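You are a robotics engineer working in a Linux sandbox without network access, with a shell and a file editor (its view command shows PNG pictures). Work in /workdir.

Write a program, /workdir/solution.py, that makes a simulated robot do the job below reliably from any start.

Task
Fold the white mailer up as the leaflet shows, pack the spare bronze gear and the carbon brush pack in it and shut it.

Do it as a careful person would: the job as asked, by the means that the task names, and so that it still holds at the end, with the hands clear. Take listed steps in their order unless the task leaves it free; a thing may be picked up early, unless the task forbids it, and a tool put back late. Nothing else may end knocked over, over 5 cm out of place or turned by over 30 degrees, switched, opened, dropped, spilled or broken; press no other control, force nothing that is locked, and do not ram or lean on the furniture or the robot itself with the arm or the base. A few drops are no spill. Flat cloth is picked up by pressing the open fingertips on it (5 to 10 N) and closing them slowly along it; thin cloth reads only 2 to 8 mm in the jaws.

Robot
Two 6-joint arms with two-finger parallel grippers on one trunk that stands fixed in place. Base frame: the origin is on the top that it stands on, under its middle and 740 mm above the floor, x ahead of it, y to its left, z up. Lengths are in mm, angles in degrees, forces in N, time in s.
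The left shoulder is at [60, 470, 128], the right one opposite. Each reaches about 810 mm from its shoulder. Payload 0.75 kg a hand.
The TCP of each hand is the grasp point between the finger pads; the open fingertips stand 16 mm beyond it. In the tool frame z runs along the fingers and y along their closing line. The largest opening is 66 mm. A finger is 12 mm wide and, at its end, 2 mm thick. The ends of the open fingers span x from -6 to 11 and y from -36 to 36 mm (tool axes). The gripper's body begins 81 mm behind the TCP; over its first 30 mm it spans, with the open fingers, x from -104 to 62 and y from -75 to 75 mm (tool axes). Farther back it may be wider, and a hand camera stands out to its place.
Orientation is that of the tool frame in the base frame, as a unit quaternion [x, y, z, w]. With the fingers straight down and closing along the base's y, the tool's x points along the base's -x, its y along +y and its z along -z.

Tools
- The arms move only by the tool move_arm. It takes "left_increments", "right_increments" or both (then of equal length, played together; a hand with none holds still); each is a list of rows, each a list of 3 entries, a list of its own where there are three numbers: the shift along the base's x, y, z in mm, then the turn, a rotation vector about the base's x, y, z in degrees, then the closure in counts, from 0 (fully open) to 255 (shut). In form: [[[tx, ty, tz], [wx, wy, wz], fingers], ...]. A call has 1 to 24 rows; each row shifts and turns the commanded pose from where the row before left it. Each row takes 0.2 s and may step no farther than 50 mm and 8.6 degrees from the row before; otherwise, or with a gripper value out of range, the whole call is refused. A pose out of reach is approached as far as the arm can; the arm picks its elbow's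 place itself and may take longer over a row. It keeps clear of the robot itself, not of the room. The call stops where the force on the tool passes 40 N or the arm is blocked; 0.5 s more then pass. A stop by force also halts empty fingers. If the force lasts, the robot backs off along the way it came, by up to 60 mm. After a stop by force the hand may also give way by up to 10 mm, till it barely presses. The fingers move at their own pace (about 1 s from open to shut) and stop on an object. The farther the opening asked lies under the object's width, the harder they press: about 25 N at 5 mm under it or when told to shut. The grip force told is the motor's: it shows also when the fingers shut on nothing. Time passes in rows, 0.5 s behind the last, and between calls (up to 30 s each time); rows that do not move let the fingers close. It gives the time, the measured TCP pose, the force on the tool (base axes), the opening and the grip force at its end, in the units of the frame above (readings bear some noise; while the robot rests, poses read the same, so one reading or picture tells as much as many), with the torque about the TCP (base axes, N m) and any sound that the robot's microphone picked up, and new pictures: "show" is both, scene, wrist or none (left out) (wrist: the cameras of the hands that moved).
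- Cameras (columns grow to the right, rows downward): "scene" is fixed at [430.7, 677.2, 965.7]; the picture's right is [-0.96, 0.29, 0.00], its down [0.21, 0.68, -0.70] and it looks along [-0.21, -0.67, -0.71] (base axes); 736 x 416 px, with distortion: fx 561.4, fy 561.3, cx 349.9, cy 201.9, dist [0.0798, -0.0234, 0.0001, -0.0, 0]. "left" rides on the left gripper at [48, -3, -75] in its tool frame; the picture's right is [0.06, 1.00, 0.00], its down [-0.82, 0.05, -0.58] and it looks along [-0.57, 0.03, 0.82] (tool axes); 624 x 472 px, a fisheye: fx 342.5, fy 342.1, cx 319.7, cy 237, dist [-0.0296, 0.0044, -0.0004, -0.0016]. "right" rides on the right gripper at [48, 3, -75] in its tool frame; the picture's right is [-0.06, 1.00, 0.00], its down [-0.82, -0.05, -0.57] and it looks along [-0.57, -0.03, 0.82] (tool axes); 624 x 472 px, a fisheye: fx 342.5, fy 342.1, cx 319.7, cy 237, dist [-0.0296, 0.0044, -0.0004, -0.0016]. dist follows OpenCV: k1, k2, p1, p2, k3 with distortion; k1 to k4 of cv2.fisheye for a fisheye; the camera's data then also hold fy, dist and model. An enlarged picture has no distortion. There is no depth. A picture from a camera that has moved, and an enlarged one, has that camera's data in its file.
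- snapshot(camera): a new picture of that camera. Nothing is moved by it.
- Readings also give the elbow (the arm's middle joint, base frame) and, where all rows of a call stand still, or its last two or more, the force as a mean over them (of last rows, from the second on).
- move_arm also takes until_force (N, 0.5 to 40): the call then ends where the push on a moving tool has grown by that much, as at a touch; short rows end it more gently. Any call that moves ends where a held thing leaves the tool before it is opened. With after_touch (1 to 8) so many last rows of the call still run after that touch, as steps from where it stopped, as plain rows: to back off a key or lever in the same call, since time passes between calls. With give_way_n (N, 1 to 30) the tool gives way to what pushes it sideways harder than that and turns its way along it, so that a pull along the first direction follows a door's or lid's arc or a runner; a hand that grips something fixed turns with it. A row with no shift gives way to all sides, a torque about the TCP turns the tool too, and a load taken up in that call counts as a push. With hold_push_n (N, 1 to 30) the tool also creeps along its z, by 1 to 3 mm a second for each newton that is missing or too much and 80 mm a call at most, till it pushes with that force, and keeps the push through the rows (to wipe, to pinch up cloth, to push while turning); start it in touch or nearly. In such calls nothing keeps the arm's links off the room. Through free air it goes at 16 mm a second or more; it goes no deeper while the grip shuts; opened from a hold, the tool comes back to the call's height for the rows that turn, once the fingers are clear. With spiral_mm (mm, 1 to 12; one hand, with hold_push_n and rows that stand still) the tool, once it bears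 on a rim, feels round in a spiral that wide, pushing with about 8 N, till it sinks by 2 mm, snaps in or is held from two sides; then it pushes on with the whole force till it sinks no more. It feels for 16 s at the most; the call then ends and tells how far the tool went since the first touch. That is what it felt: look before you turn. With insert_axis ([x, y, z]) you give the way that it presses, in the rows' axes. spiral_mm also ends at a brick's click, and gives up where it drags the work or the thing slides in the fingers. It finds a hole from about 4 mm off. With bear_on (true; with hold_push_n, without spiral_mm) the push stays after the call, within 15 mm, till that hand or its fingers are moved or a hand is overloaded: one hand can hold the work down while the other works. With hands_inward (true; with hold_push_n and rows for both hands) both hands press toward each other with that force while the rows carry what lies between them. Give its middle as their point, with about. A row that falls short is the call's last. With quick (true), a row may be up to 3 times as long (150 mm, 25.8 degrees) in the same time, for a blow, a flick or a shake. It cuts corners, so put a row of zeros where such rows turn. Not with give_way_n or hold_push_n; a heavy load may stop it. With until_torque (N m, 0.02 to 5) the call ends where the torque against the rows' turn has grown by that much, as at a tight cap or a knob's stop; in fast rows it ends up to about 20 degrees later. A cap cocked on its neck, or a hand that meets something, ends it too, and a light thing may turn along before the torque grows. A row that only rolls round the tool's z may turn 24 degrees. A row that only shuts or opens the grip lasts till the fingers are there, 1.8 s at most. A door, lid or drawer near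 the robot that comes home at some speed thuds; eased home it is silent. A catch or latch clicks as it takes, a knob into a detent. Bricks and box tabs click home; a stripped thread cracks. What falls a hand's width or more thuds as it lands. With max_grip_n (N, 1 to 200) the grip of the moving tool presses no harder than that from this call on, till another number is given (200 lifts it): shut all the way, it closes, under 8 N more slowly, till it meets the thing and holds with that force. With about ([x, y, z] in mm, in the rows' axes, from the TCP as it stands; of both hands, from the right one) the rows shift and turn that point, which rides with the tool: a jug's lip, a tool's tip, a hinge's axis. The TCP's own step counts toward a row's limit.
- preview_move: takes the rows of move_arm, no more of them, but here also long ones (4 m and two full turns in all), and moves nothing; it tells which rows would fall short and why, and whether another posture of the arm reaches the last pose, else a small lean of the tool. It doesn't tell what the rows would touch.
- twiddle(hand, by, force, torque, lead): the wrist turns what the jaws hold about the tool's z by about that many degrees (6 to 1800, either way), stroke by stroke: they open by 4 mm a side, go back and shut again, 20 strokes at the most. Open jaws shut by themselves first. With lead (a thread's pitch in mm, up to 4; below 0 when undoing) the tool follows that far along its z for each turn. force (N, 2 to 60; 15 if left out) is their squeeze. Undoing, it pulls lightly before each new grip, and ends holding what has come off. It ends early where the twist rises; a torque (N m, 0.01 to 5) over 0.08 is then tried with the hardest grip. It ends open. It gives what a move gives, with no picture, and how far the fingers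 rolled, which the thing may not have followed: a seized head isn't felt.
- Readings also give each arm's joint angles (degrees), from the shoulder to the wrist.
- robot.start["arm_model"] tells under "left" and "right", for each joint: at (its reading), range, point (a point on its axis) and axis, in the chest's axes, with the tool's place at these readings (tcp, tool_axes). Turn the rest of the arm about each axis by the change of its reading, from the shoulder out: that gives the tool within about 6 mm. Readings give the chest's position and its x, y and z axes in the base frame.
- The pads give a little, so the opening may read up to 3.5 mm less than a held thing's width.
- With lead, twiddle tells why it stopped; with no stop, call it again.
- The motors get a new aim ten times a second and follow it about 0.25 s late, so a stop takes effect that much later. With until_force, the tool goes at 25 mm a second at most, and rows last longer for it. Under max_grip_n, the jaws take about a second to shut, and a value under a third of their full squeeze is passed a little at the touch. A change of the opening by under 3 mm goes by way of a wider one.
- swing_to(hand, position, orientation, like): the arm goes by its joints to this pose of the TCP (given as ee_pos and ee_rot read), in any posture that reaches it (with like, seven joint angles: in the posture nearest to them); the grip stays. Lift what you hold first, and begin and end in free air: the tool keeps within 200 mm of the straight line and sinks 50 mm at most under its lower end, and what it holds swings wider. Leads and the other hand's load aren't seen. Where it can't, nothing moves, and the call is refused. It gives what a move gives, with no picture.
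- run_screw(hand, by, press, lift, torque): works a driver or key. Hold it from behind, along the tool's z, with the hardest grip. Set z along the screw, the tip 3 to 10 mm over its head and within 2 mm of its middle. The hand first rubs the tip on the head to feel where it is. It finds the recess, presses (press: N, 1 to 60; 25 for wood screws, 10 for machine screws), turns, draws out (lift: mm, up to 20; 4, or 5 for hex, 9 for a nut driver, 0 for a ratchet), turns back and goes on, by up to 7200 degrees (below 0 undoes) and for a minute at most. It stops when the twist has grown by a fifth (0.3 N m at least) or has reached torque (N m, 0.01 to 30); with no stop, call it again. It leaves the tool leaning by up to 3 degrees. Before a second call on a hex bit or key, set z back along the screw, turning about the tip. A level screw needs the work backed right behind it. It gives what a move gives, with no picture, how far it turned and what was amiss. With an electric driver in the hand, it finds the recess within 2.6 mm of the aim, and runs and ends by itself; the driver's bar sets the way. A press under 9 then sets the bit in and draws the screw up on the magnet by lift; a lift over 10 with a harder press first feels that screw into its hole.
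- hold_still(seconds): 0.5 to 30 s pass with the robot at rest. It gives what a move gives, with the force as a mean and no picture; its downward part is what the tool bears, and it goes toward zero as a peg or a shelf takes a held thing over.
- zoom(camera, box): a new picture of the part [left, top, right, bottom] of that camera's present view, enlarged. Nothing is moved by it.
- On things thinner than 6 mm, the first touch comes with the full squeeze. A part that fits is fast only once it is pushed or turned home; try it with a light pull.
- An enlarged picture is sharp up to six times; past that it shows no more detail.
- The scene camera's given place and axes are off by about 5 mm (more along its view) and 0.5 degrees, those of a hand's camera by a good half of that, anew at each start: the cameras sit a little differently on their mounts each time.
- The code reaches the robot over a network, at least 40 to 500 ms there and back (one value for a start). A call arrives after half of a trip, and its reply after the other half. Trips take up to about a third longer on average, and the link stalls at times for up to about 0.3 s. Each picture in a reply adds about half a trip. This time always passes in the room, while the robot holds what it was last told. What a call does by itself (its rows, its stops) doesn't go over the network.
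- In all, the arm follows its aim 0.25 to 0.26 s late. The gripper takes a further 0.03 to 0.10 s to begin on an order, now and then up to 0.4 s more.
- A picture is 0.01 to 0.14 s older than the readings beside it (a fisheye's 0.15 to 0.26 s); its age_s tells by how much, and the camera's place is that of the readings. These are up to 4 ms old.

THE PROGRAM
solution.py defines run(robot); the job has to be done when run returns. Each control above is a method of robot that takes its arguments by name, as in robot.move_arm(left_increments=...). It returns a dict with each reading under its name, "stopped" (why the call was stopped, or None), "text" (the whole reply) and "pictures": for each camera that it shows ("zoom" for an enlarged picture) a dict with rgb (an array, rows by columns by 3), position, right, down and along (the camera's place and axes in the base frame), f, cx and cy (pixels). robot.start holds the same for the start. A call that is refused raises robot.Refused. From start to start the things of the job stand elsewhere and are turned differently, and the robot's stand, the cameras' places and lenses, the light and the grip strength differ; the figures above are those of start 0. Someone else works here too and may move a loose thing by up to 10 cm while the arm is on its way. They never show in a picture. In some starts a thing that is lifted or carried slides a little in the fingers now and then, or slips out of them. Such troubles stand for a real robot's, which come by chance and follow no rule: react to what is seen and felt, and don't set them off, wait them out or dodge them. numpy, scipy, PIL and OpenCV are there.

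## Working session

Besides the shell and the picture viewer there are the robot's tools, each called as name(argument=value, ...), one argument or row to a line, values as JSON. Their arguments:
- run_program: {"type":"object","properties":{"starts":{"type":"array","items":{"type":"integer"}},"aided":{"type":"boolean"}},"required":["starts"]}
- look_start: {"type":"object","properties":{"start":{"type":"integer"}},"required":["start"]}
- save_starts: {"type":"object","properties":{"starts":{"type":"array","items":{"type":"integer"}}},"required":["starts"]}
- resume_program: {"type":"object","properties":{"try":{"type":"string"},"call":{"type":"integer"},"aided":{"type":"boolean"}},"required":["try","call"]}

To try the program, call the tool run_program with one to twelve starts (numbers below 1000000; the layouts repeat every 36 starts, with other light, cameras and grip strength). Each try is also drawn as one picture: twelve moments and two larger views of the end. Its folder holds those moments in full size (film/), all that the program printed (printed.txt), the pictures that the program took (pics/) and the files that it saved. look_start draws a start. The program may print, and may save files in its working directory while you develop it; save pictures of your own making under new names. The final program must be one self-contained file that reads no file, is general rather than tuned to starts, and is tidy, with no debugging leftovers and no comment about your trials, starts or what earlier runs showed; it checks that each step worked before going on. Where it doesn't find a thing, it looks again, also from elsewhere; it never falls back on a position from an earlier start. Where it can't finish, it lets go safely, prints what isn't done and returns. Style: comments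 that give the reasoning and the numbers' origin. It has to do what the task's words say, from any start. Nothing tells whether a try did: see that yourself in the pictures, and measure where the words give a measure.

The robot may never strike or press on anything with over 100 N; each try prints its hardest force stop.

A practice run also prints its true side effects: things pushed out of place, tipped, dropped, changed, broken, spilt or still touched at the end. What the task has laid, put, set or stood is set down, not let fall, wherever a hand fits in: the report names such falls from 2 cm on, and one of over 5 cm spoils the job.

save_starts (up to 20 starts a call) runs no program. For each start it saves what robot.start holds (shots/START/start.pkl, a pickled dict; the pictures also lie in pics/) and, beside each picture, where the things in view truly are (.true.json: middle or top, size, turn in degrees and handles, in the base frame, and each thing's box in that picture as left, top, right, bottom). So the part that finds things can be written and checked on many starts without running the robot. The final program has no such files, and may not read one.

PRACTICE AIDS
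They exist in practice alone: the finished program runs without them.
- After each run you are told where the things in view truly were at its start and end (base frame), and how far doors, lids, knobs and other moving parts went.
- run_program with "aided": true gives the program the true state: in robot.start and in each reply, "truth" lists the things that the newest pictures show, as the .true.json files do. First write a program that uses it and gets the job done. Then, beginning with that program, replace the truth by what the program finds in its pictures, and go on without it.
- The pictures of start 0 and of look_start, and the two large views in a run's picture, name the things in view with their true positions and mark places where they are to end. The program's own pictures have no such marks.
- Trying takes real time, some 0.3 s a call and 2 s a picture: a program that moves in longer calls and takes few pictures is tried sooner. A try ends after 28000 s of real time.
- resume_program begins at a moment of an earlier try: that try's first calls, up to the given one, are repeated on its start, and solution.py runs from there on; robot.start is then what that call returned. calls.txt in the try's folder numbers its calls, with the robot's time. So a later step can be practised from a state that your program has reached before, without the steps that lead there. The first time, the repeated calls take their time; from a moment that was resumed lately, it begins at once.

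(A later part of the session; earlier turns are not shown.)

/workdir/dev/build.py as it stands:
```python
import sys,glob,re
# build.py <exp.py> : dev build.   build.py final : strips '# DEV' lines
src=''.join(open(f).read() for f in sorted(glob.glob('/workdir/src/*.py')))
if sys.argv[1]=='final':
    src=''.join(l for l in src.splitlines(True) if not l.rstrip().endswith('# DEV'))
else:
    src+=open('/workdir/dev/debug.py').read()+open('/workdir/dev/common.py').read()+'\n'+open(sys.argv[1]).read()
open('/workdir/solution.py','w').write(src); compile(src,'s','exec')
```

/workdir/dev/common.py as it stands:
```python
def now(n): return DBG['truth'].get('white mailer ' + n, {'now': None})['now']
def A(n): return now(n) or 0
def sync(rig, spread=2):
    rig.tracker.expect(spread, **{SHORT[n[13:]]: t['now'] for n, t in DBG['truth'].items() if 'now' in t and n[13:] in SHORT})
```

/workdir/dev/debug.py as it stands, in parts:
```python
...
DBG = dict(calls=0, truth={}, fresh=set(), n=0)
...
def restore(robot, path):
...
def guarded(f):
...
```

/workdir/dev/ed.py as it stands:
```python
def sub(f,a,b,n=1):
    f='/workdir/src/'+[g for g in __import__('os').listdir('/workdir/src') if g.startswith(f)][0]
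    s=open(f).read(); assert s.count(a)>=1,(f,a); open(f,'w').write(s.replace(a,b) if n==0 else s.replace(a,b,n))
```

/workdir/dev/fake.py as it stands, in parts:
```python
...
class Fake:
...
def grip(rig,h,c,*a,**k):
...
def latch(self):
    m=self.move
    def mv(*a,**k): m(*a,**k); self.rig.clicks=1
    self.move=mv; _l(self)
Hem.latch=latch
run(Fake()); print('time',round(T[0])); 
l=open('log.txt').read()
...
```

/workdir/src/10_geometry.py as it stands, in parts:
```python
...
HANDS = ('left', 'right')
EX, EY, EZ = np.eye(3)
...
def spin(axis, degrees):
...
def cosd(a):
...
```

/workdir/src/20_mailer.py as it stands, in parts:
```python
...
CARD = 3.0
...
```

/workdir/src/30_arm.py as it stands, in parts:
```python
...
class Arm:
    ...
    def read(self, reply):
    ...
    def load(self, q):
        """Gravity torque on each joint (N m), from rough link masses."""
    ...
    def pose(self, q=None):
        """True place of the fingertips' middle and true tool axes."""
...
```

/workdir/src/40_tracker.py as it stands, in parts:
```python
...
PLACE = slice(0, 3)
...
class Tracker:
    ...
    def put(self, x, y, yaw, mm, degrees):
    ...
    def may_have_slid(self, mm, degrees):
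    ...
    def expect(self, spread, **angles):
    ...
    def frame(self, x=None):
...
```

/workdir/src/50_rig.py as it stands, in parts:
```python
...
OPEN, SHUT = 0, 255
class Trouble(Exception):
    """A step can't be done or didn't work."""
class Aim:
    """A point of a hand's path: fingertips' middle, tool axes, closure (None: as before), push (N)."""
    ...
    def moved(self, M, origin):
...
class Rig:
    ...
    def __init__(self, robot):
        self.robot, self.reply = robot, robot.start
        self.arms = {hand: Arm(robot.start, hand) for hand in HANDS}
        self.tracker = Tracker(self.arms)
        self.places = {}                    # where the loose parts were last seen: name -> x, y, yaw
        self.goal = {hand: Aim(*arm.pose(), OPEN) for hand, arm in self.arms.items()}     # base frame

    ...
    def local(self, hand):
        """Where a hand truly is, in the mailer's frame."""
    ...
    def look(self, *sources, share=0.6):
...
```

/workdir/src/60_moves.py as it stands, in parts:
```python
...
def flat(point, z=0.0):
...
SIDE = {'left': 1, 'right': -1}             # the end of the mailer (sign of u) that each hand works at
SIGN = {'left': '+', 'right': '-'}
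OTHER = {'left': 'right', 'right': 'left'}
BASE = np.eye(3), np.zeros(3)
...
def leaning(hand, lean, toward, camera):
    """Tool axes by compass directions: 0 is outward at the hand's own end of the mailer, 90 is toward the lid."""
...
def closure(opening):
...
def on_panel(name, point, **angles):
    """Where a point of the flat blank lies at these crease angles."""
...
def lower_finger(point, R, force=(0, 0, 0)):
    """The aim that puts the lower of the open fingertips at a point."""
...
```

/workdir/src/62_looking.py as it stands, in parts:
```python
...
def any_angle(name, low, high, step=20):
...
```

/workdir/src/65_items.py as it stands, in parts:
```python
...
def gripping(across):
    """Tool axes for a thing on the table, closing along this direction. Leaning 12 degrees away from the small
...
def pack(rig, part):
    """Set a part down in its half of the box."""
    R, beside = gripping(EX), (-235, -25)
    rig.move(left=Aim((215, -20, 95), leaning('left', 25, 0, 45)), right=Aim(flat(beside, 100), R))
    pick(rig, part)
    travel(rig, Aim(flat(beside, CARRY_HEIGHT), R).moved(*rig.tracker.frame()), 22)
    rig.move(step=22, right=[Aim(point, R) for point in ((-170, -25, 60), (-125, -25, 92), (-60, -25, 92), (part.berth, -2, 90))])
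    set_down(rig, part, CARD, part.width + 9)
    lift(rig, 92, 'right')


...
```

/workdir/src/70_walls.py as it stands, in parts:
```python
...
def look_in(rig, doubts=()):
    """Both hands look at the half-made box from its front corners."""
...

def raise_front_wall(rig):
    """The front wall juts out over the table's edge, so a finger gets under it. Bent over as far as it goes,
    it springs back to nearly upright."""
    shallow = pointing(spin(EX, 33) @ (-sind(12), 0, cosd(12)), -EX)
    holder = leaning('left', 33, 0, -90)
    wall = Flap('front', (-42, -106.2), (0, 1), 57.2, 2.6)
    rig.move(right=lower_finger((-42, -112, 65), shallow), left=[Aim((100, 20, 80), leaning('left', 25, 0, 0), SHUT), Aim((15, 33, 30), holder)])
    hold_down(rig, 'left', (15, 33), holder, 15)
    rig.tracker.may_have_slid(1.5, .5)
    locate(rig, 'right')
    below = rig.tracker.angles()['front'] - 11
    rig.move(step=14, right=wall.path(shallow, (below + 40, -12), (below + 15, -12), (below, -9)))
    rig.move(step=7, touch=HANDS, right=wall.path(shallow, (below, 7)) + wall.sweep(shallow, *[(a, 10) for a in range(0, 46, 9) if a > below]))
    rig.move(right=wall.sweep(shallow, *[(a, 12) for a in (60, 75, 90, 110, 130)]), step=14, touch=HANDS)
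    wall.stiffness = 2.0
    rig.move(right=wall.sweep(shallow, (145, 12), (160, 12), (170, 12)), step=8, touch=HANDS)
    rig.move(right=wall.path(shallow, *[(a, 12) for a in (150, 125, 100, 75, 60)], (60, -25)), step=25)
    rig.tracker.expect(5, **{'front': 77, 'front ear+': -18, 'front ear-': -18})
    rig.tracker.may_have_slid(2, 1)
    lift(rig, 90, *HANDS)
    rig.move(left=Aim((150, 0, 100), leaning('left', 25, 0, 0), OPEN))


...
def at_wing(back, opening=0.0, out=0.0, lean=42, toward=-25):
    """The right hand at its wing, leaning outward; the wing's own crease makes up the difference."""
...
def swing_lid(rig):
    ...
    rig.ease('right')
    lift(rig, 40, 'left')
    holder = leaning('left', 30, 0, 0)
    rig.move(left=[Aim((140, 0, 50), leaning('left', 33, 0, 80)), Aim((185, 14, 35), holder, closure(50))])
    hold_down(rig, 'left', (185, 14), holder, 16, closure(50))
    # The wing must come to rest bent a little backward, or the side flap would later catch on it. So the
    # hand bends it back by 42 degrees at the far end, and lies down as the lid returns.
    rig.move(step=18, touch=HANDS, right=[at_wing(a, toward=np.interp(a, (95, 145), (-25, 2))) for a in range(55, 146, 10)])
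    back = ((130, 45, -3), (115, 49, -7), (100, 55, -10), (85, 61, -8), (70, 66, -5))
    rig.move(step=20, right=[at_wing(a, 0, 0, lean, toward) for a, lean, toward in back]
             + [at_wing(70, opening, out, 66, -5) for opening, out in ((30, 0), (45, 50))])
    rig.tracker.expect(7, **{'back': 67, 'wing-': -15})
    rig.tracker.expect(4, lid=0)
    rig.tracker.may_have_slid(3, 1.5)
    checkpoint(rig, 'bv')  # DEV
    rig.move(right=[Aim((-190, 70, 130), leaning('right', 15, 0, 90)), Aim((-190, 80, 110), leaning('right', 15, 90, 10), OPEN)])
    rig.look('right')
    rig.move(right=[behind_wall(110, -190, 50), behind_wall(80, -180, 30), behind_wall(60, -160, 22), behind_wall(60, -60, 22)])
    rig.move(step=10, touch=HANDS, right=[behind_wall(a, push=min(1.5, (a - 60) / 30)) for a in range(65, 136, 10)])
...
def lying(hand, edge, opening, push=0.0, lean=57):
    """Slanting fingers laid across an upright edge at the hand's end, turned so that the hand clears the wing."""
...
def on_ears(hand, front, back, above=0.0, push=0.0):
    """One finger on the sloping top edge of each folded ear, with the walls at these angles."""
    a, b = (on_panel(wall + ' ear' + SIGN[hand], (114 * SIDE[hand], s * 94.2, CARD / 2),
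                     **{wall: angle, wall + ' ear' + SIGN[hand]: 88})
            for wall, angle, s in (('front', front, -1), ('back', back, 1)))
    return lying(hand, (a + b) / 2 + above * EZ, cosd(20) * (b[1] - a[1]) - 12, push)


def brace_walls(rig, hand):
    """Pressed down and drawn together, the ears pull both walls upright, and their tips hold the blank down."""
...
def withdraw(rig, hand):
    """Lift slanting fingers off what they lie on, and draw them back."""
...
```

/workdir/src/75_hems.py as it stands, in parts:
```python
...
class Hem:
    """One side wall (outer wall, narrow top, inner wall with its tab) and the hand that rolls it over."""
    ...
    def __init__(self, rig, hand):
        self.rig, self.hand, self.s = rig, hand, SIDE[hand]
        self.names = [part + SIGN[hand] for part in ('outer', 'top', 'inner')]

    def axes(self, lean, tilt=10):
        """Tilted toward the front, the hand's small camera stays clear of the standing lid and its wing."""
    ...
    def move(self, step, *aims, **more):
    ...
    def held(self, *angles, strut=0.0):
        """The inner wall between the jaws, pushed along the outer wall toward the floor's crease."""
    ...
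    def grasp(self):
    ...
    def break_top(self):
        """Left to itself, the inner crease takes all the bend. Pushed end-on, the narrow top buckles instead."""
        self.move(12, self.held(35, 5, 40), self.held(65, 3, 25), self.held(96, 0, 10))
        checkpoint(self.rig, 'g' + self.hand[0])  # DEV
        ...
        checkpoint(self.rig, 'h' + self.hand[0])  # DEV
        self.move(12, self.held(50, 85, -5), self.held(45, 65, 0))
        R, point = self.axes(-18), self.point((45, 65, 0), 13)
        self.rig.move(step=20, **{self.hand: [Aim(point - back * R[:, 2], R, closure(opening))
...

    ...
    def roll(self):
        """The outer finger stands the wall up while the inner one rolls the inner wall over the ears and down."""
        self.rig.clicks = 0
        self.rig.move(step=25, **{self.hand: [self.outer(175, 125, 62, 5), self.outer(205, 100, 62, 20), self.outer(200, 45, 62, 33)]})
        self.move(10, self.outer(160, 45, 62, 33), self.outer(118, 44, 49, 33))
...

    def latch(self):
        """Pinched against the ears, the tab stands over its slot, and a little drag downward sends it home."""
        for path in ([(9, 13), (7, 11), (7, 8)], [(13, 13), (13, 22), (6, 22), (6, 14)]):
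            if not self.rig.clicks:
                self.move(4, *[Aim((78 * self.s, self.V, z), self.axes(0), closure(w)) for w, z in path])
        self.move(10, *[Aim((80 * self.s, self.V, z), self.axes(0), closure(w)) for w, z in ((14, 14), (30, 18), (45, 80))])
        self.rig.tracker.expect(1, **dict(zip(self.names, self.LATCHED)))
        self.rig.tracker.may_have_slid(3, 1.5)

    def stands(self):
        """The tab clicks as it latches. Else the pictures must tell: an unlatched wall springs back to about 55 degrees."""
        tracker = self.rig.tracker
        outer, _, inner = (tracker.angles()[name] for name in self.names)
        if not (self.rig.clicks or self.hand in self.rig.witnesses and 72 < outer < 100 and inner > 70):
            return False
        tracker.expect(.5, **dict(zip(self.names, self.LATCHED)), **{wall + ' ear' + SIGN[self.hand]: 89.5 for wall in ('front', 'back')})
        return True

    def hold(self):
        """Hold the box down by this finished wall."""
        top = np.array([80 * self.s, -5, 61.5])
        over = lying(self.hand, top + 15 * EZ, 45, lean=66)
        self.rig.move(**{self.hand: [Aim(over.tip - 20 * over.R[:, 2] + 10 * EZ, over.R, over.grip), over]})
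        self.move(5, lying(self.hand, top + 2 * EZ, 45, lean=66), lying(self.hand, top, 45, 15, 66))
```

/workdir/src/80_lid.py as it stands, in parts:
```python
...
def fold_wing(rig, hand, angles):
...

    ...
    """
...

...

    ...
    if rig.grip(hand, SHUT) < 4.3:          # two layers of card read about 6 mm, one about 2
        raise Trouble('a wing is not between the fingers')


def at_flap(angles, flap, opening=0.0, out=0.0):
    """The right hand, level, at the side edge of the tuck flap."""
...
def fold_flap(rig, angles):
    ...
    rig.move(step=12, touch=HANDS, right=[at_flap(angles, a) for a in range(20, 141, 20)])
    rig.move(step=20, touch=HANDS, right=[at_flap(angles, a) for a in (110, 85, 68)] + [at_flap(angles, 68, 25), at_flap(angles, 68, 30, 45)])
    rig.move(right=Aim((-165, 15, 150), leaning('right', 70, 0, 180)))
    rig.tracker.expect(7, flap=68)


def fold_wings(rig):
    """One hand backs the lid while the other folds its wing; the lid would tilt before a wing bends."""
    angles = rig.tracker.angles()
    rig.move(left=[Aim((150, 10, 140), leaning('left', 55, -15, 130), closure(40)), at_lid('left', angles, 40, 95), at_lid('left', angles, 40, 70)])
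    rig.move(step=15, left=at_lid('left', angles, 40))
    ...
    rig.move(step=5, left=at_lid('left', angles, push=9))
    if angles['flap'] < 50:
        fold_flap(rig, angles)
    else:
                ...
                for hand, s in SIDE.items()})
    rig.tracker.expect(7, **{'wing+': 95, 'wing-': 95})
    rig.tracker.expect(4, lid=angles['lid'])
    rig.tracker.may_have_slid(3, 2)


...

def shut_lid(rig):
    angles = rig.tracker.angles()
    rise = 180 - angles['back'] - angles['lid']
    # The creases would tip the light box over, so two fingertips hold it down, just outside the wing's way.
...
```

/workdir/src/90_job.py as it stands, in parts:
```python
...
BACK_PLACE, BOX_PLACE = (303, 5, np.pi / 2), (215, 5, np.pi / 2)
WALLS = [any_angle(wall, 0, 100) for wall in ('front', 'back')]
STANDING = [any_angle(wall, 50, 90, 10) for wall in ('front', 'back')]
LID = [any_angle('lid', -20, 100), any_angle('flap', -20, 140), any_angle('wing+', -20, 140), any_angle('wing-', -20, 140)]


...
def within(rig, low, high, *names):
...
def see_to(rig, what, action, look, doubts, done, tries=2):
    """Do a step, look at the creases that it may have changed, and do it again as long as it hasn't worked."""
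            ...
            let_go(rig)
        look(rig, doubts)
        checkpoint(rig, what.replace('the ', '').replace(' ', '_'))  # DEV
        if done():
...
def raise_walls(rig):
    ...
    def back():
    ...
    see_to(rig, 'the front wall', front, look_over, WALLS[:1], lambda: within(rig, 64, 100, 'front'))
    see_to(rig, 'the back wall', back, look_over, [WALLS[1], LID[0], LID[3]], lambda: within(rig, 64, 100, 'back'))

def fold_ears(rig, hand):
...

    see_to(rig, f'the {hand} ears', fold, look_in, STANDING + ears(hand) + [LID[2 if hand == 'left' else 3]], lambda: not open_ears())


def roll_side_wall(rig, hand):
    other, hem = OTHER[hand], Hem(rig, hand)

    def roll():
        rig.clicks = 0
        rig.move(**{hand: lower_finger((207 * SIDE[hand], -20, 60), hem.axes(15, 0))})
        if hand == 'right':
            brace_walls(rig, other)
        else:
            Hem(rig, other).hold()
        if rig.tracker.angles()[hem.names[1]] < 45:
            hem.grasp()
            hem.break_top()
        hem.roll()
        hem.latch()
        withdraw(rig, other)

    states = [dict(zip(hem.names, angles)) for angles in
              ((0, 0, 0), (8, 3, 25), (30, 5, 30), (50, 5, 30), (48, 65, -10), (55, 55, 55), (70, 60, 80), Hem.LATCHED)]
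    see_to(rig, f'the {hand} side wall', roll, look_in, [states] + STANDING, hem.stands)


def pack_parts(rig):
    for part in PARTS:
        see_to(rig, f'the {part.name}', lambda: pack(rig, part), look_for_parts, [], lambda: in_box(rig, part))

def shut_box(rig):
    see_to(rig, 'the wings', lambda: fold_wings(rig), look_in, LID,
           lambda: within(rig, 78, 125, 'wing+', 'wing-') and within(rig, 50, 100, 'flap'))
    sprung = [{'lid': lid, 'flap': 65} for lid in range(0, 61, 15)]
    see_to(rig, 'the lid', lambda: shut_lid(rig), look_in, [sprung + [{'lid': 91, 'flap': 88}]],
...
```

```bash
cd /workdir; for s in 79 86; do grep -nE "click|checkpoint (p[rl]|right_side|left_side)" runs/075_start$s/log.txt | cut -c1-150 | head -5; done; cat > /tmp/e.py <<'EOF'
exec(open('/workdir/dev/ed.py').read())
# brace tilt, wing
sub('70','''    return lying(hand, (a + b) / 2 + above * EZ, cosd(20) * (b[1] - a[1]) - 12, push)
''','''    aim = lying(hand, (a + b) / 2 + above * EZ, cosd(20) * (b[1] - a[1]) - 12, push)
    aim.R = spin(EX, 8) @ aim.R             # the front finger a little lower, or the back ear takes all the load
    return aim
''')
sub('70','''(100, 55, -10), (85, 61, -8), (70, 66, -5))''','''(100, 56, -8), (85, 64, -3), (70, 72, 4))''')
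sub('70','''at_wing(70, opening, out, 66, -5)''','''at_wing(70, opening, out, 72, 4)''')
# latch
s=open('/workdir/src/75_hems.py').read()
a=s.index('    def latch(self):'); b=s.index('    def hold(self):')
s=s[:a]+'''    def latch(self):
        """Pinched against the ears, the tab stands over its slot, and a drag downward sends it home with a click.

        The fingers only begin to slide when they are sent some 10 mm below where they are.
        """
        for i, (opening, drag) in enumerate(((7, 15), (7, 17), (6.3, 19))):
            if self.rig.clicks:
                break
            if i:
                self.move(5, *[Aim((78 * self.s, self.V, z), self.axes(0), closure(14)) for z in (15, 19)])
            self.rig.grip(self.hand, closure(opening))
            height = self.rig.local(self.hand)[0][2]
            if not self.rig.clicks:
                self.move(3, Aim((78 * self.s, self.V, max(2, height - drag)), self.axes(0)))
        self.move(10, *[Aim((80 * self.s, self.V, z), self.axes(0), closure(w)) for w, z in ((14, 14), (30, 18), (45, 80))])

    def doubts(self):
        """What the pictures have to tell. After a click nothing: white on white, they might only mislead."""
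        tracker = self.rig.tracker
        tracker.may_have_slid(3, 1.5)
        if self.rig.clicks:
            tracker.expect(.5, **dict(zip(self.names, self.LATCHED)), **{wall + ' ear' + SIGN[self.hand]: 89.5 for wall in ('front', 'back')})
            tracker.expect(1.5, front=85, back=89)
            return []
        shapes = ((48, 65, -10), (55, 55, 55), (50, 28, 72), self.LATCHED) if self.broken else ((0, 0, 0), (8, 3, 25), (30, 5, 30), (50, 5, 30))
        return [[dict(zip(self.names, angles)) for angles in shapes], *STANDING]

'''+s[b:]
s=s.replace('''        self.names = [part + SIGN[hand] for part in ('outer', 'top', 'inner')]
''','''        self.names = [part + SIGN[hand] for part in ('outer', 'top', 'inner')]
        self.broken = False                 # whether the top's crease has been bent yet
''')
s=s.replace('''        self.move(12, self.held(50, 85, -5), self.held(45, 65, 0))
''','''        self.broken = True
        self.move(12, self.held(50, 85, -5), self.held(45, 65, 0))
''')
s=s.replace('''        self.rig.clicks = 0
        self.rig.move(step=25''','''        self.rig.clicks = 0
        self.rig.move(step=25''')
open('/workdir/src/75_hems.py','w').write(s)

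s=open('/workdir/src/90_job.py').read()
a=s.index('def roll_side_wall'); b=s.index('def pack_parts')
s=s[:a]+'''def roll_side_wall(rig, hand):
    other, hem = OTHER[hand], Hem(rig, hand)

    def roll():
        rig.clicks = 0
        fetch_box(rig)
        rig.move(**{hand: lower_finger((207 * SIDE[hand], -20, 60), hem.axes(15, 0))})
        if hand == 'right':
            brace_walls(rig, other)
        else:
            Hem(rig, other).hold()
        if not hem.broken:
            hem.grasp()
            hem.break_top()
        hem.roll()
        hem.latch()
        withdraw(rig, other)
        if hand == 'left' and rig.clicks:       # the other wall has been pressed fully home by holding it
            hem.hold()
            withdraw(rig, hand)

    see_to(rig, f'the {hand} side wall', roll, look_in, hem.doubts, lambda: rig.clicks)


'''+s[b:]
s=s.replace('''        look(rig, doubts)
''','''        look(rig, doubts() if callable(doubts) else doubts)
''').replace('tries=2','tries=3')
s=s.replace('''    see_to(rig, 'the wings', lambda: fold_wings(rig), look_in, LID,
           lambda: within(rig, 78, 125, 'wing+', 'wing-') and within(rig, 50, 100, 'flap'))
''','''    def unbent():           # a crease counts as bent once its card has been felt between the fingers and taken round
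        return [name for name in ('flap', 'wing+', 'wing-') if name not in rig.bent]

    see_to(rig, 'the wings', lambda: fold_wings(rig), look_in,
           lambda: [any_angle(name, -20, 100) for name in unbent()], lambda: not unbent())
''')
s=s.replace('''        see_to(rig, f'the {part.name}', lambda: pack(rig, part), look_for_parts''','''        see_to(rig, f'the {part.name}', lambda: pack(rig, part), look_for_parts''')
s=s.replace('''LID = [any_angle('lid', -20, 100), any_angle('flap', -20, 140), any_angle('wing+', -20, 140), any_angle('wing-', -20, 140)]
''','')
s=s.replace("[WALLS[1], LID[0], LID[3]]","[WALLS[1], any_angle('lid', -20, 100), any_angle('wing-', -30, 90)]")
s=s.replace("[LID[2 if hand == 'left' else 3]]","[any_angle('wing' + SIGN[hand], -30, 90)]")
open('/workdir/src/90_job.py','w').write(s)

sub('70','''def raise_front_wall(rig):''','''def fetch_box(rig):
    """A box that has been pushed aside is taken by its front wall and brought back."""
    for _ in range(3):
        start, angles = rig.tracker.x[PLACE].copy(), rig.tracker.angles()
        way = np.array(BOX_PLACE) - start
        if np.all(np.abs(way) < (28, 22, np.radians(8))) or angles['lid'] > 25:
            return
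        hand = 'left' if way[1] < 0 else 'right'
        at = Aim(on_panel('front', (30 * SIDE[hand], -88, CARD / 2), **angles), leaning(hand, 20, 0, 0))
        way_in = [Aim((150 * SIDE[hand], -75, 110), at.R, closure(40)), Aim(flat(at.tip, 105), at.R)]
        rig.move(**{hand: way_in})
        rig.move(step=12, **{hand: at})
        if rig.grip(hand, SHUT) > 0.9:
            rig.move(step=10, touch=HANDS, frame=BASE, **{hand: [at.moved(*rig.tracker.frame(start + t * way)) for t in np.linspace(0, 1, 7)]})
            rig.tracker.put(*BOX_PLACE, 6, 3)
        rig.grip(hand, closure(40))
        rig.move(**{hand: way_in[::-1]})
        look_in(rig)


def raise_front_wall(rig):''')
sub('65','''    R, beside = gripping(EX), (-235, -25)
''','''    R, beside = gripping(EX), (-235, -25)
    fetch_box(rig)
''')
sub('80','''    angles = rig.tracker.angles()
    rig.move(left=[Aim((150, 10, 140)''','''    fetch_box(rig)
    angles = rig.tracker.angles()
    rig.move(left=[Aim((150, 10, 140)''')
sub('80',"""    if angles['flap'] < 50:
        fold_flap""","""    if 'flap' not in rig.bent:
        fold_flap""")
sub('80','''    rig.move(step=20, touch=HANDS, right=[at_flap(angles, a) for a in (110, 85, 68)]''','''    rig.bent.add('flap')
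    rig.tracker.expect(4, flap=65)
    rig.move(step=20, touch=HANDS, right=[at_flap(angles, a) for a in (110, 85, 68)]''')
sub('80','''    rig.tracker.expect(7, flap=68)
''','')
sub('80','''        raise Trouble('a wing is not between the fingers')
''','''        raise Trouble('a wing is not between the fingers')
    rig.bent.add(wing)
    rig.tracker.expect(5, **{wing: 98})
''')
sub('80','''    rig.tracker.expect(7, **{'wing+': 95, 'wing-': 95})
''','')
sub('80','''def shut_lid(rig):
''','''def shut_lid(rig):
    fetch_box(rig)
''')
sub('50','''        self.goal = {hand: Aim(*arm.pose(), OPEN)''','''        self.bent = set()                   # those of the lid's creases that have been bent
        self.goal = {hand: Aim(*arm.pose(), OPEN)''')
EOF
python3 /tmp/e.py; cat > dev/full.py <<'EOF'
_run = run
def part(robot):
    if robot.start['clock'] < 1: return _run(robot)
    import glob, json
    table = json.load(open('/workdir/dev/resume.json'))      # clock -> checkpoint file, first step
    path, first = min(table, key=lambda r: abs(r[0] - robot.start['clock']))[1:]
    rig = restore(robot, path)
    if not hasattr(rig, 'bent'): rig.bent = set()
    exec(first)
run = guarded(part)
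EOF
sed -i 's/^    self.move=mv; _l(self)/    self.move=mv; _l(self)/' dev/fake.py; python3 dev/build.py dev/full.py; Q=1 python3 dev/fake.py 13 | grep -v "rail-flap\|rail-table" | cut -c1-150
```

```text
239:== checkpoint pr call 222 457s M(223,8) y89 back=85 front=82 be-=89 fe-=89 i-=69 w-=11 o-=89 t-=89 be+=82 fe+=76
240:   ! heard: click
247:NOTE the right side wall a side wall's tab has not clicked into its slot
261:== checkpoint right_side_wall call 239 485s M(223,8) y90 back=85 front=82 be-=89 fe-=89 i-=94 w-=11 o-=90 t-=85 be+=79 fe+=73
272:== checkpoint pr call 248 516s M(223,8) y90 back=88 front=89 be-=89 fe-=89 i-=93 w-=11 o-=90 t-=86 be+=79 fe+=71
228:== checkpoint pr call 210 485s M(219,9) y90 back=86 front=87 be-=90 fe-=90 i-=58 w-=11 o-=90 t-=98 be+=81 fe+=78
232:   ! heard: click
244:== checkpoint right_side_wall call 222 506s M(220,9) y90 back=85 front=87 be-=89 fe-=89 i-=97 w-=11 o-=90 t-=82 be+=76 fe+=73
288:== checkpoint pl call 257 587s M(220,7) y89 back=85 front=85 be-=89 fe-=89 i-=84 w-=11 o-=90 t-=96 be+=90 fe+=90 i+=60 o+=90 t+=97
290:   ! heard: click
#65  r jointstep -18
#87  r rail-lid -1, r rail-w- -1
#96  l rail-w+ -1, r rail-w- 1
#151  r jointstep -16
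#159  hands 14
#193  l jointstep -16
#201  hands 20
  set gear [217.  32.   8.]
  set brush pack [217. -22.   8.]
#283  l jointstep -23
#298  l jointstep -23
The mailer is folded, packed and shut.
time 615
NOTE done
```

```bash
cd /workdir; cat > /tmp/e.py <<'EOF'
exec(open('/workdir/dev/ed.py').read())
sub('75','''        self.rig.clicks = 0
        self.rig.move(step=25''','''        self.rig.tracker.expect(8, **dict(zip(self.names, (50, 28, 72))))      # unless it latches, it springs back to this
        self.rig.move(step=25''')
sub('75','''        self.broken = True
''','''        self.broken = True
        self.rig.tracker.expect(8, **dict(zip(self.names, (48, 65, -10))))
''')
sub('90','''        rig.clicks = 0
        fetch_box(rig)''','''        fetch_box(rig)''')
sub('90','''    other, hem = OTHER[hand], Hem(rig, hand)
''','''    other, hem, rig.clicks = OTHER[hand], Hem(rig, hand), 0
''')
s=open('/workdir/dev/fake.py').read()
s=s.replace("run(Fake());","""if os.environ.get('DISP'):
    _f=fetch_box
    def fetch_box(rig):
        x=eval(os.environ['DISP']); rig.tracker.put(x[0],x[1],np.radians(x[2]),1,1); print('fetch at',DBG['calls']); _f(rig); print('  till',DBG['calls'])
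run(Fake());""")
open('/workdir/dev/fake.py','w').write(s)
EOF
python3 /tmp/e.py; python3 dev/build.py dev/full.py; for d in "240,70,102" "310,-40,75" "190,110,80"; do echo "== $d"; DISP=$d Q=1 python3 dev/fake.py 13 | sed -n '/fetch/,/till/p;/NOTE/p' | tr '\n' ';' | cut -c1-600; echo; done; sed -n 1,52p dev/debug.py | grep -n "def see" -A10
```

```text
== 240,70,102
fetch at 133;  till 142;fetch at 184;#188  l rail-lid -1, l rail-flap -1;  till 193;fetch at 239;#243  l rail-lid -1, l rail-flap -1;  till 248;fetch at 267;#271  l rail-lid -1, l rail-flap -1;  till 276;fetch at 295;#299  l rail-lid -1, l rail-flap -1;  till 304;fetch at 327;#329  l rail-flap -1, l rail-w+ -1;#331  l rail-w+ -1, l rail-flap -1, l wrist-flap -1, l rail-lid -1, l d405-flap 1;#333  l rail-flap -1, l rail-w+ 3;  till 336;NOTE done;

== 310,-40,75
fetch at 133;#137  r rail-lid 4;  till 142;fetch at 184;#188  r rail-lid -1, r rail-flap -0, r rail-w- -1, r d405-flap -1, r wrist-flap -1, r d405-lid 0, r wrist-lid -1, r wrist-w- -0, r cam-lid 5;  till 193;fetch at 239;#243  r rail-lid -1, r rail-flap -0, r rail-w- -1, r d405-flap -1, r wrist-flap -1, r d405-lid 0, r wrist-lid -1, r wrist-w- -0, r cam-lid 5;  till 248;fetch at 267;#271  r rail-lid -1, r rail-flap -0, r rail-w- -1, r d405-flap -1, r wrist-flap -1, r d405-lid 0, r wrist-lid -1, r wrist-w- -0, r cam-lid 5;  till 276;fetch at 295;#299  r rail-lid -1, r rail-flap -0, r rail-w- -1

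== 190,110,80
fetch at 133;  till 142;fetch at 184;  till 193;fetch at 239;  till 248;fetch at 267;  till 276;fetch at 295;  till 304;fetch at 327;#329  l rail-flap -1, l rail-w+ -1;#331  l rail-w+ -1;#333  l rail-flap -1, l rail-w+ 3;  till 336;NOTE done;
```

```bash
cd /workdir; python3 - <<'EOF'
exec(open('/workdir/dev/ed.py').read())
sub('70'," or angles['lid'] > 25:"," or rig.bent:     # a bent tuck flap would be in the hand's way")
sub('80','''def shut_lid(rig):
    fetch_box(rig)
''','''def shut_lid(rig):
''')
EOF
python3 dev/build.py dev/full.py; Q=1 python3 dev/fake.py 13 | tail -3
```

```text
The mailer is folded, packed and shut.
time 615
NOTE done
```

run_program(
  starts=[216,217,219,224,227,230,232,235,236,242,246,251],
  aided=true,
)

```text
start 216: the program ran to its end; ended at 475 s after 256 calls; force stops 1, the hardest at 40 N; side effects: none; picture: runs/084_start216/film.png
truly, at the start (base frame, mm): white mailer middle [238.0, -30.0, 2.0], turned 102.0 degrees; spare bronze gear middle [14.0, -265.0, 8.0], turned -96.0 degrees; white mailer inside top [234.0, -31.0, 3.0], turned 102.0 degrees; carbon brush pack middle [133.0, -237.0, 9.0], turned 85.0 degrees; white mailer front wall middle [314.0, -14.0, 2.0], turned to 0.0 degrees (shut 90.0, open 0.0); white mailer right front ear middle [293.0, 85.0, 2.0], turned to -0.0 degrees (shut 90.0, open 0.0); white mailer left front ear middle [334.0, -114.0, 2.0], turned to -0.0 degrees (shut 90.0, open 0.0); white mailer right outer wall middle [216.0, 80.0, 2.0], turned to -0.0 degrees (shut 90.0, open 0.0); white mailer back wall middle [162.0, -46.0, 2.0], turned to -0.0 degrees (shut 90.0, open 0.0); white mailer left outer wall middle [261.0, -140.0, 2.0], turned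 to -0.0 degrees (shut 90.0, open 0.0); white mailer right wall top middle [209.0, 112.0, 2.0], turned to -0.0 degrees (shut 90.0, open 0.0); white mailer right back ear middle [143.0, 54.0, 2.0], turned to 0.0 degrees (shut 90.0, open 0.0); white mailer left wall top middle [267.0, -172.0, 2.0], turned to -0.0 degrees (shut 90.0, open 0.0); white mailer left back ear middle [184.0, -144.0, 2.0], turned to 0.0 degrees (shut 90.0, open 0.0); white mailer right inner wall middle [203.0, 143.0, 2.0], turned to -0.0 degrees (shut 90.0, open 0.0); white mailer left inner wall middle [274.0, -203.0, 2.0], turned to -0.0 degrees (shut 90.0, open 0.0)
truly, at the end (base frame, mm): white mailer middle [235.0, 1.0, 2.0], turned 85.0 degrees; spare bronze gear middle [14.0, -265.0, 8.0], turned -96.0 degrees; white mailer inside top [231.0, 1.0, 3.0], turned 85.0 degrees; carbon brush pack middle [242.0, -338.0, 9.0], turned 30.0 degrees; white mailer left inner wall middle [226.0, -108.0, 77.0], turned to 3.0 degrees (shut 90.0, open 0.0); white mailer left wall top middle [225.0, -120.0, 48.0], turned to 63.1 degrees (shut 90.0, open 0.0); white mailer right lid wing middle [156.0, 100.0, 100.0], turned to 0.2 degrees (shut 90.0, open 0.0); white mailer left lid wing middle [141.0, -85.0, 100.0], turned to -3.4 degrees (shut 90.0, open 0.0); white mailer right inner wall middle [249.0, 177.0, 3.0], turned to 0.0 degrees (shut 90.0, open 0.0); white mailer left outer wall middle [227.0, -102.0, 23.0], turned to 47.4 degrees (shut 90.0, open 0.0); white mailer left front ear middle [264.0, -82.0, 34.0], turned to 87.8 degrees (shut 90.0, open 0.0); white mailer right wall top middle [246.0, 145.0, 2.0], turned to 0.9 degrees (shut 90.0, open 0.0); white mailer right front ear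 middle [277.0, 78.0, 34.0], turned to 88.0 degrees (shut 90.0, open 0.0); white mailer right back ear middle [201.0, 93.0, 34.0], turned to 64.7 degrees (shut 90.0, open 0.0); white mailer left back ear middle [190.0, -78.0, 35.0], turned to 83.8 degrees (shut 90.0, open 0.0); white mailer right outer wall middle [244.0, 113.0, 2.0], turned to 0.8 degrees (shut 90.0, open 0.0)
truly, parts that move: white mailer front wall turns from 90 (shut) to 0 (open) degrees: 0 at the start, 0 to 145.1 on the way, 75 at the end; white mailer right front ear turns from 90 (shut) to 0 (open) degrees: -0 at the start, -21.8 to 172 on the way, 88 at the end; white mailer left front ear turns from 90 (shut) to 0 (open) degrees: -0 at the start, -21 to 172 on the way, 87.8 at the end; white mailer right outer wall turns from 90 (shut) to 0 (open) degrees: -0 at the start, -0.6 to 5.2 on the way, 0.8 at the end; white mailer back wall turns from 90 (shut) to 0 (open) degrees: -0 at the start, -0 to 145.2 on the way, 69.5 at the end; white mailer left outer wall turns from 90 (shut) to 0 (open) degrees: -0 at the start, -0.4 to 90.4 on the way, 47.4 at the end; white mailer right wall top turns from 90 (shut) to 0 (open) degrees: -0 at the start, -0.5 to 1 on the way, 0.9 at the end; white mailer right back ear turns from 90 (shut) to 0 (open) degrees: 0 at the start, -15.1 to 160.6 on the way, 64.7 at the end
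the right side wall: stopped in row 2 (right hand): the force on the tool passed its limit at 40 N (the readings are from after the stop); the commanded pose is now the measured one
the right side wall: a finger has slipped off its ear
the right side wall: a finger has slipped off its ear
Stopped: the right side wall has not worked. Not done: roll the side walls over; pack the gear and the brush pack; shut the lid

start 217: the program ran to its end; ended at 555 s after 257 calls; force stops 1, the hardest at 40 N; side effects: none; picture: runs/084_start217/film.png
truly, at the start (base frame, mm): white mailer middle [179.0, 40.0, 2.0], turned 121.0 degrees; spare bronze gear middle [158.0, -294.0, 8.0], turned -13.0 degrees; white mailer inside top [176.0, 38.0, 3.0], turned 121.0 degrees; carbon brush pack middle [75.0, -135.0, 12.0], turned 38.0 degrees; white mailer left front ear middle [297.0, -7.0, 2.0], turned to -0.0 degrees (shut 90.0, open 0.0); white mailer front wall middle [246.0, 81.0, 2.0], turned to -0.0 degrees (shut 90.0, open 0.0); white mailer left outer wall middle [237.0, -56.0, 2.0], turned to 0.0 degrees (shut 90.0, open 0.0); white mailer left wall top middle [254.0, -84.0, 2.0], turned to 0.0 degrees (shut 90.0, open 0.0); white mailer left inner wall middle [270.0, -111.0, 2.0], turned to 0.0 degrees (shut 90.0, open 0.0); white mailer right front ear middle [192.0, 167.0, 2.0], turned to -0.0 degrees (shut 90.0, open 0.0); white mailer left back ear middle [166.0, -86.0, 2.0], turned to 0.0 degrees (shut 90.0, open 0.0); white mailer back wall middle [112.0, 0.0, 2.0], turned to -0.0 degrees (shut 90.0, open 0.0); white mailer right outer wall middle [121.0, 137.0, 2.0], turned to -0.0 degrees (shut 90.0, open 0.0); white mailer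 right wall top middle [104.0, 164.0, 2.0], turned to -0.0 degrees (shut 90.0, open 0.0); white mailer left lid wing middle [95.0, -119.0, 2.0], turned to -0.0 degrees (shut 90.0, open 0.0); white mailer right inner wall middle [88.0, 191.0, 2.0], turned to -0.0 degrees (shut 90.0, open 0.0)
truly, at the end (base frame, mm): white mailer middle [248.0, 4.0, 2.0], turned 86.0 degrees; spare bronze gear middle [158.0, -294.0, 8.0], turned -13.0 degrees; white mailer inside top [244.0, 4.0, 3.0], turned 86.0 degrees; carbon brush pack middle [253.0, -333.0, 9.0], turned 31.0 degrees; white mailer left inner wall middle [240.0, -104.0, 77.0], turned to 2.9 degrees (shut 90.0, open 0.0); white mailer left wall top middle [239.0, -117.0, 48.0], turned to 62.7 degrees (shut 90.0, open 0.0); white mailer right lid wing middle [164.0, 103.0, 98.0], turned to 0.2 degrees (shut 90.0, open 0.0); white mailer left lid wing middle [150.0, -83.0, 98.0], turned to -1.4 degrees (shut 90.0, open 0.0); white mailer right inner wall middle [260.0, 179.0, 3.0], turned to 0.0 degrees (shut 90.0, open 0.0); white mailer left outer wall middle [240.0, -99.0, 23.0], turned to 48.2 degrees (shut 90.0, open 0.0); white mailer right wall top middle [258.0, 148.0, 2.0], turned to 0.6 degrees (shut 90.0, open 0.0); white mailer right front ear middle [287.0, 81.0, 33.0], turned to 89.4 degrees (shut 90.0, open 0.0); white mailer right back ear middle [212.0, 95.0, 34.0], turned to 64.8 degrees (shut 90.0, open 0.0); white mailer left front ear middle [276.0, -79.0, 33.0], turned to 88.9 degrees (shut 90.0, open 0.0); white mailer left back ear middle [202.0, -75.0, 35.0], turned to 85.9 degrees (shut 90.0, open 0.0); white mailer right outer wall middle [256.0, 116.0, 2.0], turned to 0.6 degrees (shut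 90.0, open 0.0)
truly, parts that move: white mailer left front ear turns from 90 (shut) to 0 (open) degrees: -0 at the start, -23.3 to 172 on the way, 88.9 at the end; white mailer front wall turns from 90 (shut) to 0 (open) degrees: -0 at the start, -0 to 146.2 on the way, 77.4 at the end; white mailer left outer wall turns from 90 (shut) to 0 (open) degrees: 0 at the start, -0.1 to 90.2 on the way, 48.2 at the end; white mailer left wall top turns from 90 (shut) to 0 (open) degrees: 0 at the start, -0.2 to 121.7 on the way, 62.7 at the end; white mailer left inner wall turns from 90 (shut) to 0 (open) degrees: 0 at the start, -42.4 to 18.5 on the way, 2.9 at the end; white mailer right front ear turns from 90 (shut) to 0 (open) degrees: -0 at the start, -23.3 to 172 on the way, 89.4 at the end; white mailer left back ear turns from 90 (shut) to 0 (open) degrees: 0 at the start, -13.7 to 166.7 on the way, 85.9 at the end; white mailer back wall turns from 90 (shut) to 0 (open) degrees: -0 at the start, -0 to 144.6 on the way, 66.8 at the end
the right side wall: a finger has slipped off its ear
the right side wall: a finger has slipped off its ear
the right side wall: stopped in row 2 (right hand): the force on the tool passed its limit at 40 N (the readings are from after the stop); the commanded pose is now the measured one
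Stopped: the right side wall has not worked. Not done: roll the side walls over; pack the gear and the brush pack; shut the lid

start 219: the program ran to its end; ended at 465 s after 242 calls; force stops 0; side effects: none; picture: runs/084_start219/film.png
truly, at the start (base frame, mm): white mailer middle [193.0, 19.0, 2.0], turned 54.0 degrees; spare bronze gear middle [327.0, -221.0, 8.0], turned 83.0 degrees; white mailer inside top [190.0, 21.0, 3.0], turned 54.0 degrees; carbon brush pack middle [214.0, -303.0, 9.0], turned -50.0 degrees; white mailer right front ear middle [315.0, 57.0, 2.0], turned to -0.0 degrees (shut 90.0, open 0.0); white mailer front wall middle [257.0, -26.0, 2.0], turned to 0.0 degrees (shut 90.0, open 0.0); white mailer right outer wall middle [259.0, 111.0, 2.0], turned to -0.0 degrees (shut 90.0, open 0.0); white mailer right wall top middle [278.0, 137.0, 2.0], turned to -0.0 degrees (shut 90.0, open 0.0); white mailer right inner wall middle [296.0, 162.0, 2.0], turned to -0.0 degrees (shut 90.0, open 0.0); white mailer left front ear middle [197.0, -108.0, 2.0], turned to -0.0 degrees (shut 90.0, open 0.0); white mailer right back ear middle [190.0, 146.0, 2.0], turned to 0.0 degrees (shut 90.0, open 0.0); white mailer back wall middle [130.0, 64.0, 2.0], turned to -0.0 degrees (shut 90.0, open 0.0); white mailer left outer wall middle [128.0, -73.0, 2.0], turned to -0.0 degrees (shut 90.0, open 0.0); white mailer left wall top middle [109.0, -99.0, 2.0], turned to -0.0 degrees (shut 90.0, open 0.0); white mailer left back ear middle [72.0, -19.0, 2.0], turned to 0.0 degrees (shut 90.0, open 0.0); white mailer right lid wing middle [122.0, 184.0, 2.0], turned to 0.0 degrees (shut 90.0, open 0.0)
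truly, at the end (base frame, mm): white mailer middle [220.0, 2.0, 2.0], turned 87.0 degrees; spare bronze gear middle [254.0, -424.0, 8.0], turned 43.0 degrees; white mailer inside top [216.0, 2.0, 3.0], turned 87.0 degrees; carbon brush pack middle [214.0, -303.0, 9.0], turned -50.0 degrees; white mailer right lid wing middle [137.0, 99.0, 99.0], turned to 0.2 degrees (shut 90.0, open 0.0); white mailer left lid wing middle [126.0, -87.0, 99.0], turned to -1.1 degrees (shut 90.0, open 0.0); white mailer left inner wall middle [211.0, -174.0, 2.0], turned to 0.1 degrees (shut 90.0, open 0.0); white mailer right inner wall middle [229.0, 178.0, 3.0], turned to 0.1 degrees (shut 90.0, open 0.0); white mailer left front ear middle [252.0, -81.0, 34.0], turned to 87.9 degrees (shut 90.0, open 0.0); white mailer left wall top middle [212.0, -143.0, 2.0], turned to 0.8 degrees (shut 90.0, open 0.0); white mailer right wall top middle [228.0, 146.0, 2.0], turned to -0.1 degrees (shut 90.0, open 0.0); white mailer left back ear middle [176.0, -78.0, 35.0], turned to 83.7 degrees (shut 90.0, open 0.0); white mailer right front ear middle [260.0, 80.0, 34.0], turned to 87.3 degrees (shut 90.0, open 0.0); white mailer right back ear middle [183.0, 93.0, 34.0], turned to 64.3 degrees (shut 90.0, open 0.0); white mailer left outer wall middle [214.0, -111.0, 2.0], turned to -0.0 degrees (shut 90.0, open 0.0); white mailer right outer wall middle [226.0, 114.0, 2.0], turned to 0.8 degrees (shut 90.0, open 0.0)
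truly, parts that move: white mailer right front ear turns from 90 (shut) to 0 (open) degrees: -0 at the start, -22.5 to 172 on the way, 87.3 at the end; white mailer front wall turns from 90 (shut) to 0 (open) degrees: 0 at the start, -0.1 to 145.7 on the way, 74.4 at the end; white mailer right outer wall turns from 90 (shut) to 0 (open) degrees: -0 at the start, -1.8 to 3.1 on the way, 0.8 at the end; white mailer right wall top turns from 90 (shut) to 0 (open) degrees: -0 at the start, -0.4 to 1 on the way, -0.1 at the end; white mailer right inner wall turns from 90 (shut) to 0 (open) degrees: -0 at the start, -0 to 0.9 on the way, 0.1 at the end; white mailer left front ear turns from 90 (shut) to 0 (open) degrees: -0 at the start, -22.5 to 172 on the way, 87.9 at the end; white mailer right back ear turns from 90 (shut) to 0 (open) degrees: 0 at the start, -16.5 to 164.4 on the way, 64.3 at the end; white mailer back wall turns from 90 (shut) to 0 (open) degrees: -0 at the start, -0 to 145.7 on the way, 68 at the end
the right side wall: a finger has slipped off its ear
the right side wall: a finger has slipped off its ear
the right side wall: a finger has slipped off its ear
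Stopped: the right side wall has not worked. Not done: roll the side walls over; pack the gear and the brush pack; shut the lid

start 224: the program ran to its end; ended at 726 s after 386 calls; force stops 0; side effects: none; picture: runs/084_start224/film.png
truly, at the start (base frame, mm): white mailer middle [148.0, -18.0, 2.0], turned 98.0 degrees; spare bronze gear middle [59.0, -282.0, 8.0], turned -42.0 degrees; white mailer inside top [145.0, -19.0, 3.0], turned 98.0 degrees; carbon brush pack middle [236.0, -334.0, 9.0], turned 26.0 degrees; white mailer left inner wall middle [173.0, -193.0, 2.0], turned to -0.0 degrees (shut 90.0, open 0.0)
truly, at the end (base frame, mm): white mailer middle [230.0, 2.0, 2.0], turned 90.0 degrees; spare bronze gear middle [235.0, 26.0, 11.0], turned -134.0 degrees; white mailer right wall top middle [230.0, 82.0, 59.0], turned to 95.2 degrees (shut 90.0, open 0.0); white mailer left wall top middle [230.0, -78.0, 59.0], turned to 95.1 degrees (shut 90.0, open 0.0); white mailer right outer wall middle [230.0, 86.0, 31.0], turned to 89.5 degrees (shut 90.0, open 0.0); white mailer left outer wall middle [230.0, -81.0, 31.0], turned to 89.5 degrees (shut 90.0, open 0.0); white mailer right front ear middle [260.0, 82.0, 31.0], turned to 89.4 degrees (shut 90.0, open 0.0); white mailer right lid wing middle [228.0, 73.0, 36.0], turned to 94.1 degrees (shut 90.0, open 0.0); white mailer right inner wall middle [230.0, 79.0, 31.0], turned to 84.0 degrees (shut 90.0, open 0.0); white mailer left inner wall middle [230.0, -74.0, 31.0], turned to 84.2 degrees (shut 90.0, open 0.0); white mailer left lid wing middle [229.0, -65.0, 37.0], turned to 102.9 degrees (shut 90.0, open 0.0); white mailer lid middle [230.0,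 2.0, 57.0], turned to 91.4 degrees (shut 90.0, open 0.0); white mailer back wall middle [182.0, 2.0, 31.0], turned to 91.3 degrees (shut 90.0, open 0.0); white mailer tuck flap middle [276.0, 2.0, 29.0], turned to 88.0 degrees (shut 90.0, open 0.0); white mailer front wall middle [281.0, 2.0, 30.0], turned to 85.1 degrees (shut 90.0, open 0.0)
truly, parts that move: white mailer left inner wall turns from 90 (shut) to 0 (open) degrees: -0 at the start, -43.5 to 107.4 on the way, 84.2 at the end; white mailer left wall top turns from 90 (shut) to 0 (open) degrees: -0 at the start, -0.3 to 125.1 on the way, 95.1 at the end; white mailer right inner wall turns from 90 (shut) to 0 (open) degrees: -0 at the start, -34.9 to 110.4 on the way, 84 at the end; white mailer left outer wall turns from 90 (shut) to 0 (open) degrees: -0 at the start, -0.3 to 90.5 on the way, 89.5 at the end; white mailer left front ear turns from 90 (shut) to 0 (open) degrees: -0 at the start, -22.7 to 172 on the way, 89.4 at the end; white mailer right wall top turns from 90 (shut) to 0 (open) degrees: -0 at the start, -0.4 to 120 on the way, 95.2 at the end; white mailer right front ear turns from 90 (shut) to 0 (open) degrees: -0 at the start, -22.7 to 172 on the way, 89.4 at the end; white mailer right outer wall turns from 90 (shut) to 0 (open) degrees: -0 at the start, -0.5 to 90 on the way, 89.5 at the end
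The mailer is folded, packed and shut.

start 227: the program ran to its end; ended at 652 s after 288 calls; force stops 0; side effects: none; picture: runs/084_start227/film.png
truly, at the start (base frame, mm): white mailer middle [214.0, 117.0, 2.0], turned 123.0 degrees; spare bronze gear middle [170.0, -243.0, 8.0], turned -128.0 degrees; white mailer inside top [210.0, 115.0, 3.0], turned 123.0 degrees; carbon brush pack middle [113.0, -161.0, 9.0], turned -25.0 degrees; white mailer left front ear middle [333.0, 74.0, 2.0], turned to -0.0 degrees (shut 90.0, open 0.0); white mailer front wall middle [278.0, 159.0, 2.0], turned to 0.0 degrees (shut 90.0, open 0.0); white mailer left inner wall middle [310.0, -31.0, 2.0], turned to -0.0 degrees (shut 90.0, open 0.0); white mailer left wall top middle [293.0, -4.0, 2.0], turned to -0.0 degrees (shut 90.0, open 0.0); white mailer left outer wall middle [275.0, 23.0, 2.0], turned to -0.0 degrees (shut 90.0, open 0.0); white mailer left back ear middle [205.0, -10.0, 2.0], turned to 0.0 degrees (shut 90.0, open 0.0); white mailer left lid wing middle [135.0, -45.0, 2.0], turned to 0.0 degrees (shut 90.0, open 0.0); white mailer right front ear middle [222.0, 243.0, 2.0], turned to -0.0 degrees (shut 90.0, open 0.0); white mailer back wall middle [148.0, 74.0, 2.0], turned to -0.0 degrees (shut 90.0, open 0.0); white mailer right outer wall middle [152.0, 211.0, 2.0], turned to -0.0 degrees (shut 90.0, open 0.0); white mailer right wall top middle [134.0, 238.0, 2.0], turned to -0.0 degrees (shut 90.0, open 0.0); white mailer lid middle [84.0, 32.0, 2.0], turned to -0.0 degrees (shut 90.0, open 0.0)
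truly, at the end (base frame, mm): white mailer middle [248.0, 0.0, 2.0], turned 89.0 degrees; spare bronze gear middle [245.0, -338.0, 8.0], turned -170.0 degrees; white mailer inside top [244.0, 1.0, 3.0], turned 89.0 degrees; carbon brush pack middle [163.0, -321.0, 9.0], turned -130.0 degrees; white mailer left lid wing middle [155.0, -90.0, 98.0], turned to -1.3 degrees (shut 90.0, open 0.0); white mailer left wall top middle [246.0, -80.0, 61.0], turned to 73.5 degrees (shut 90.0, open 0.0); white mailer right lid wing middle [160.0, 96.0, 99.0], turned to 0.2 degrees (shut 90.0, open 0.0); white mailer right inner wall middle [252.0, 177.0, 3.0], turned to 0.1 degrees (shut 90.0, open 0.0); white mailer right wall top middle [251.0, 145.0, 2.0], turned to 0.7 degrees (shut 90.0, open 0.0); white mailer left outer wall middle [246.0, -83.0, 31.0], turned to 89.6 degrees (shut 90.0, open 0.0); white mailer right front ear middle [280.0, 80.0, 31.0], turned to 90.0 degrees (shut 90.0, open 0.0); white mailer right back ear middle [205.0, 95.0, 33.0], turned to 49.8 degrees (shut 90.0, open 0.0); white mailer left inner wall middle [246.0, -76.0, 33.0], turned to 105.5 degrees (shut 90.0, open 0.0); white mailer left back ear middle [206.0, -79.0, 35.0], turned to 89.8 degrees (shut 90.0, open 0.0); white mailer left front ear middle [277.0, -80.0, 31.0], turned to 89.4 degrees (shut 90.0, open 0.0); white mailer right outer wall middle [250.0, 113.0, 2.0], turned to 0.5 degrees (shut 90.0, open 0.0)
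truly, parts that move: white mailer left front ear turns from 90 (shut) to 0 (open) degrees: -0 at the start, -21.6 to 172 on the way, 89.4 at the end; white mailer front wall turns from 90 (shut) to 0 (open) degrees: 0 at the start, 0 to 145.4 on the way, 83.6 at the end; white mailer left inner wall turns from 90 (shut) to 0 (open) degrees: -0 at the start, -47.3 to 110.2 on the way, 105.5 at the end; white mailer left wall top turns from 90 (shut) to 0 (open) degrees: -0 at the start, -0.2 to 124 on the way, 73.5 at the end; white mailer left outer wall turns from 90 (shut) to 0 (open) degrees: -0 at the start, -0.1 to 90.4 on the way, 89.6 at the end; white mailer left back ear turns from 90 (shut) to 0 (open) degrees: 0 at the start, -15.1 to 169.3 on the way, 89.8 at the end; white mailer left lid wing turns from 90 (shut) to 0 (open) degrees: 0 at the start, -41.8 to 60.7 on the way, -1.3 at the end; white mailer right front ear turns from 90 (shut) to 0 (open) degrees: -0 at the start, -21.6 to 172 on the way, 90 at the end
the right side wall: a finger has slipped off its ear
the right side wall: a finger has slipped off its ear
Stopped: the right side wall has not worked. Not done: roll the side walls over; pack the gear and the brush pack; shut the lid

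start 230: the program ran to its end; ended at 530 s after 265 calls; force stops 0; side effects: none; picture: runs/084_start230/film.png
truly, at the start (base frame, mm): white mailer middle [162.0, 7.0, 2.0], turned 62.0 degrees; spare bronze gear middle [83.0, -320.0, 8.0], turned -109.0 degrees; white mailer inside top [158.0, 9.0, 3.0], turned 62.0 degrees; carbon brush pack middle [230.0, -427.0, 9.0], turned -132.0 degrees; white mailer right inner wall middle [244.0, 163.0, 2.0], turned to -0.0 degrees (shut 90.0, open 0.0)
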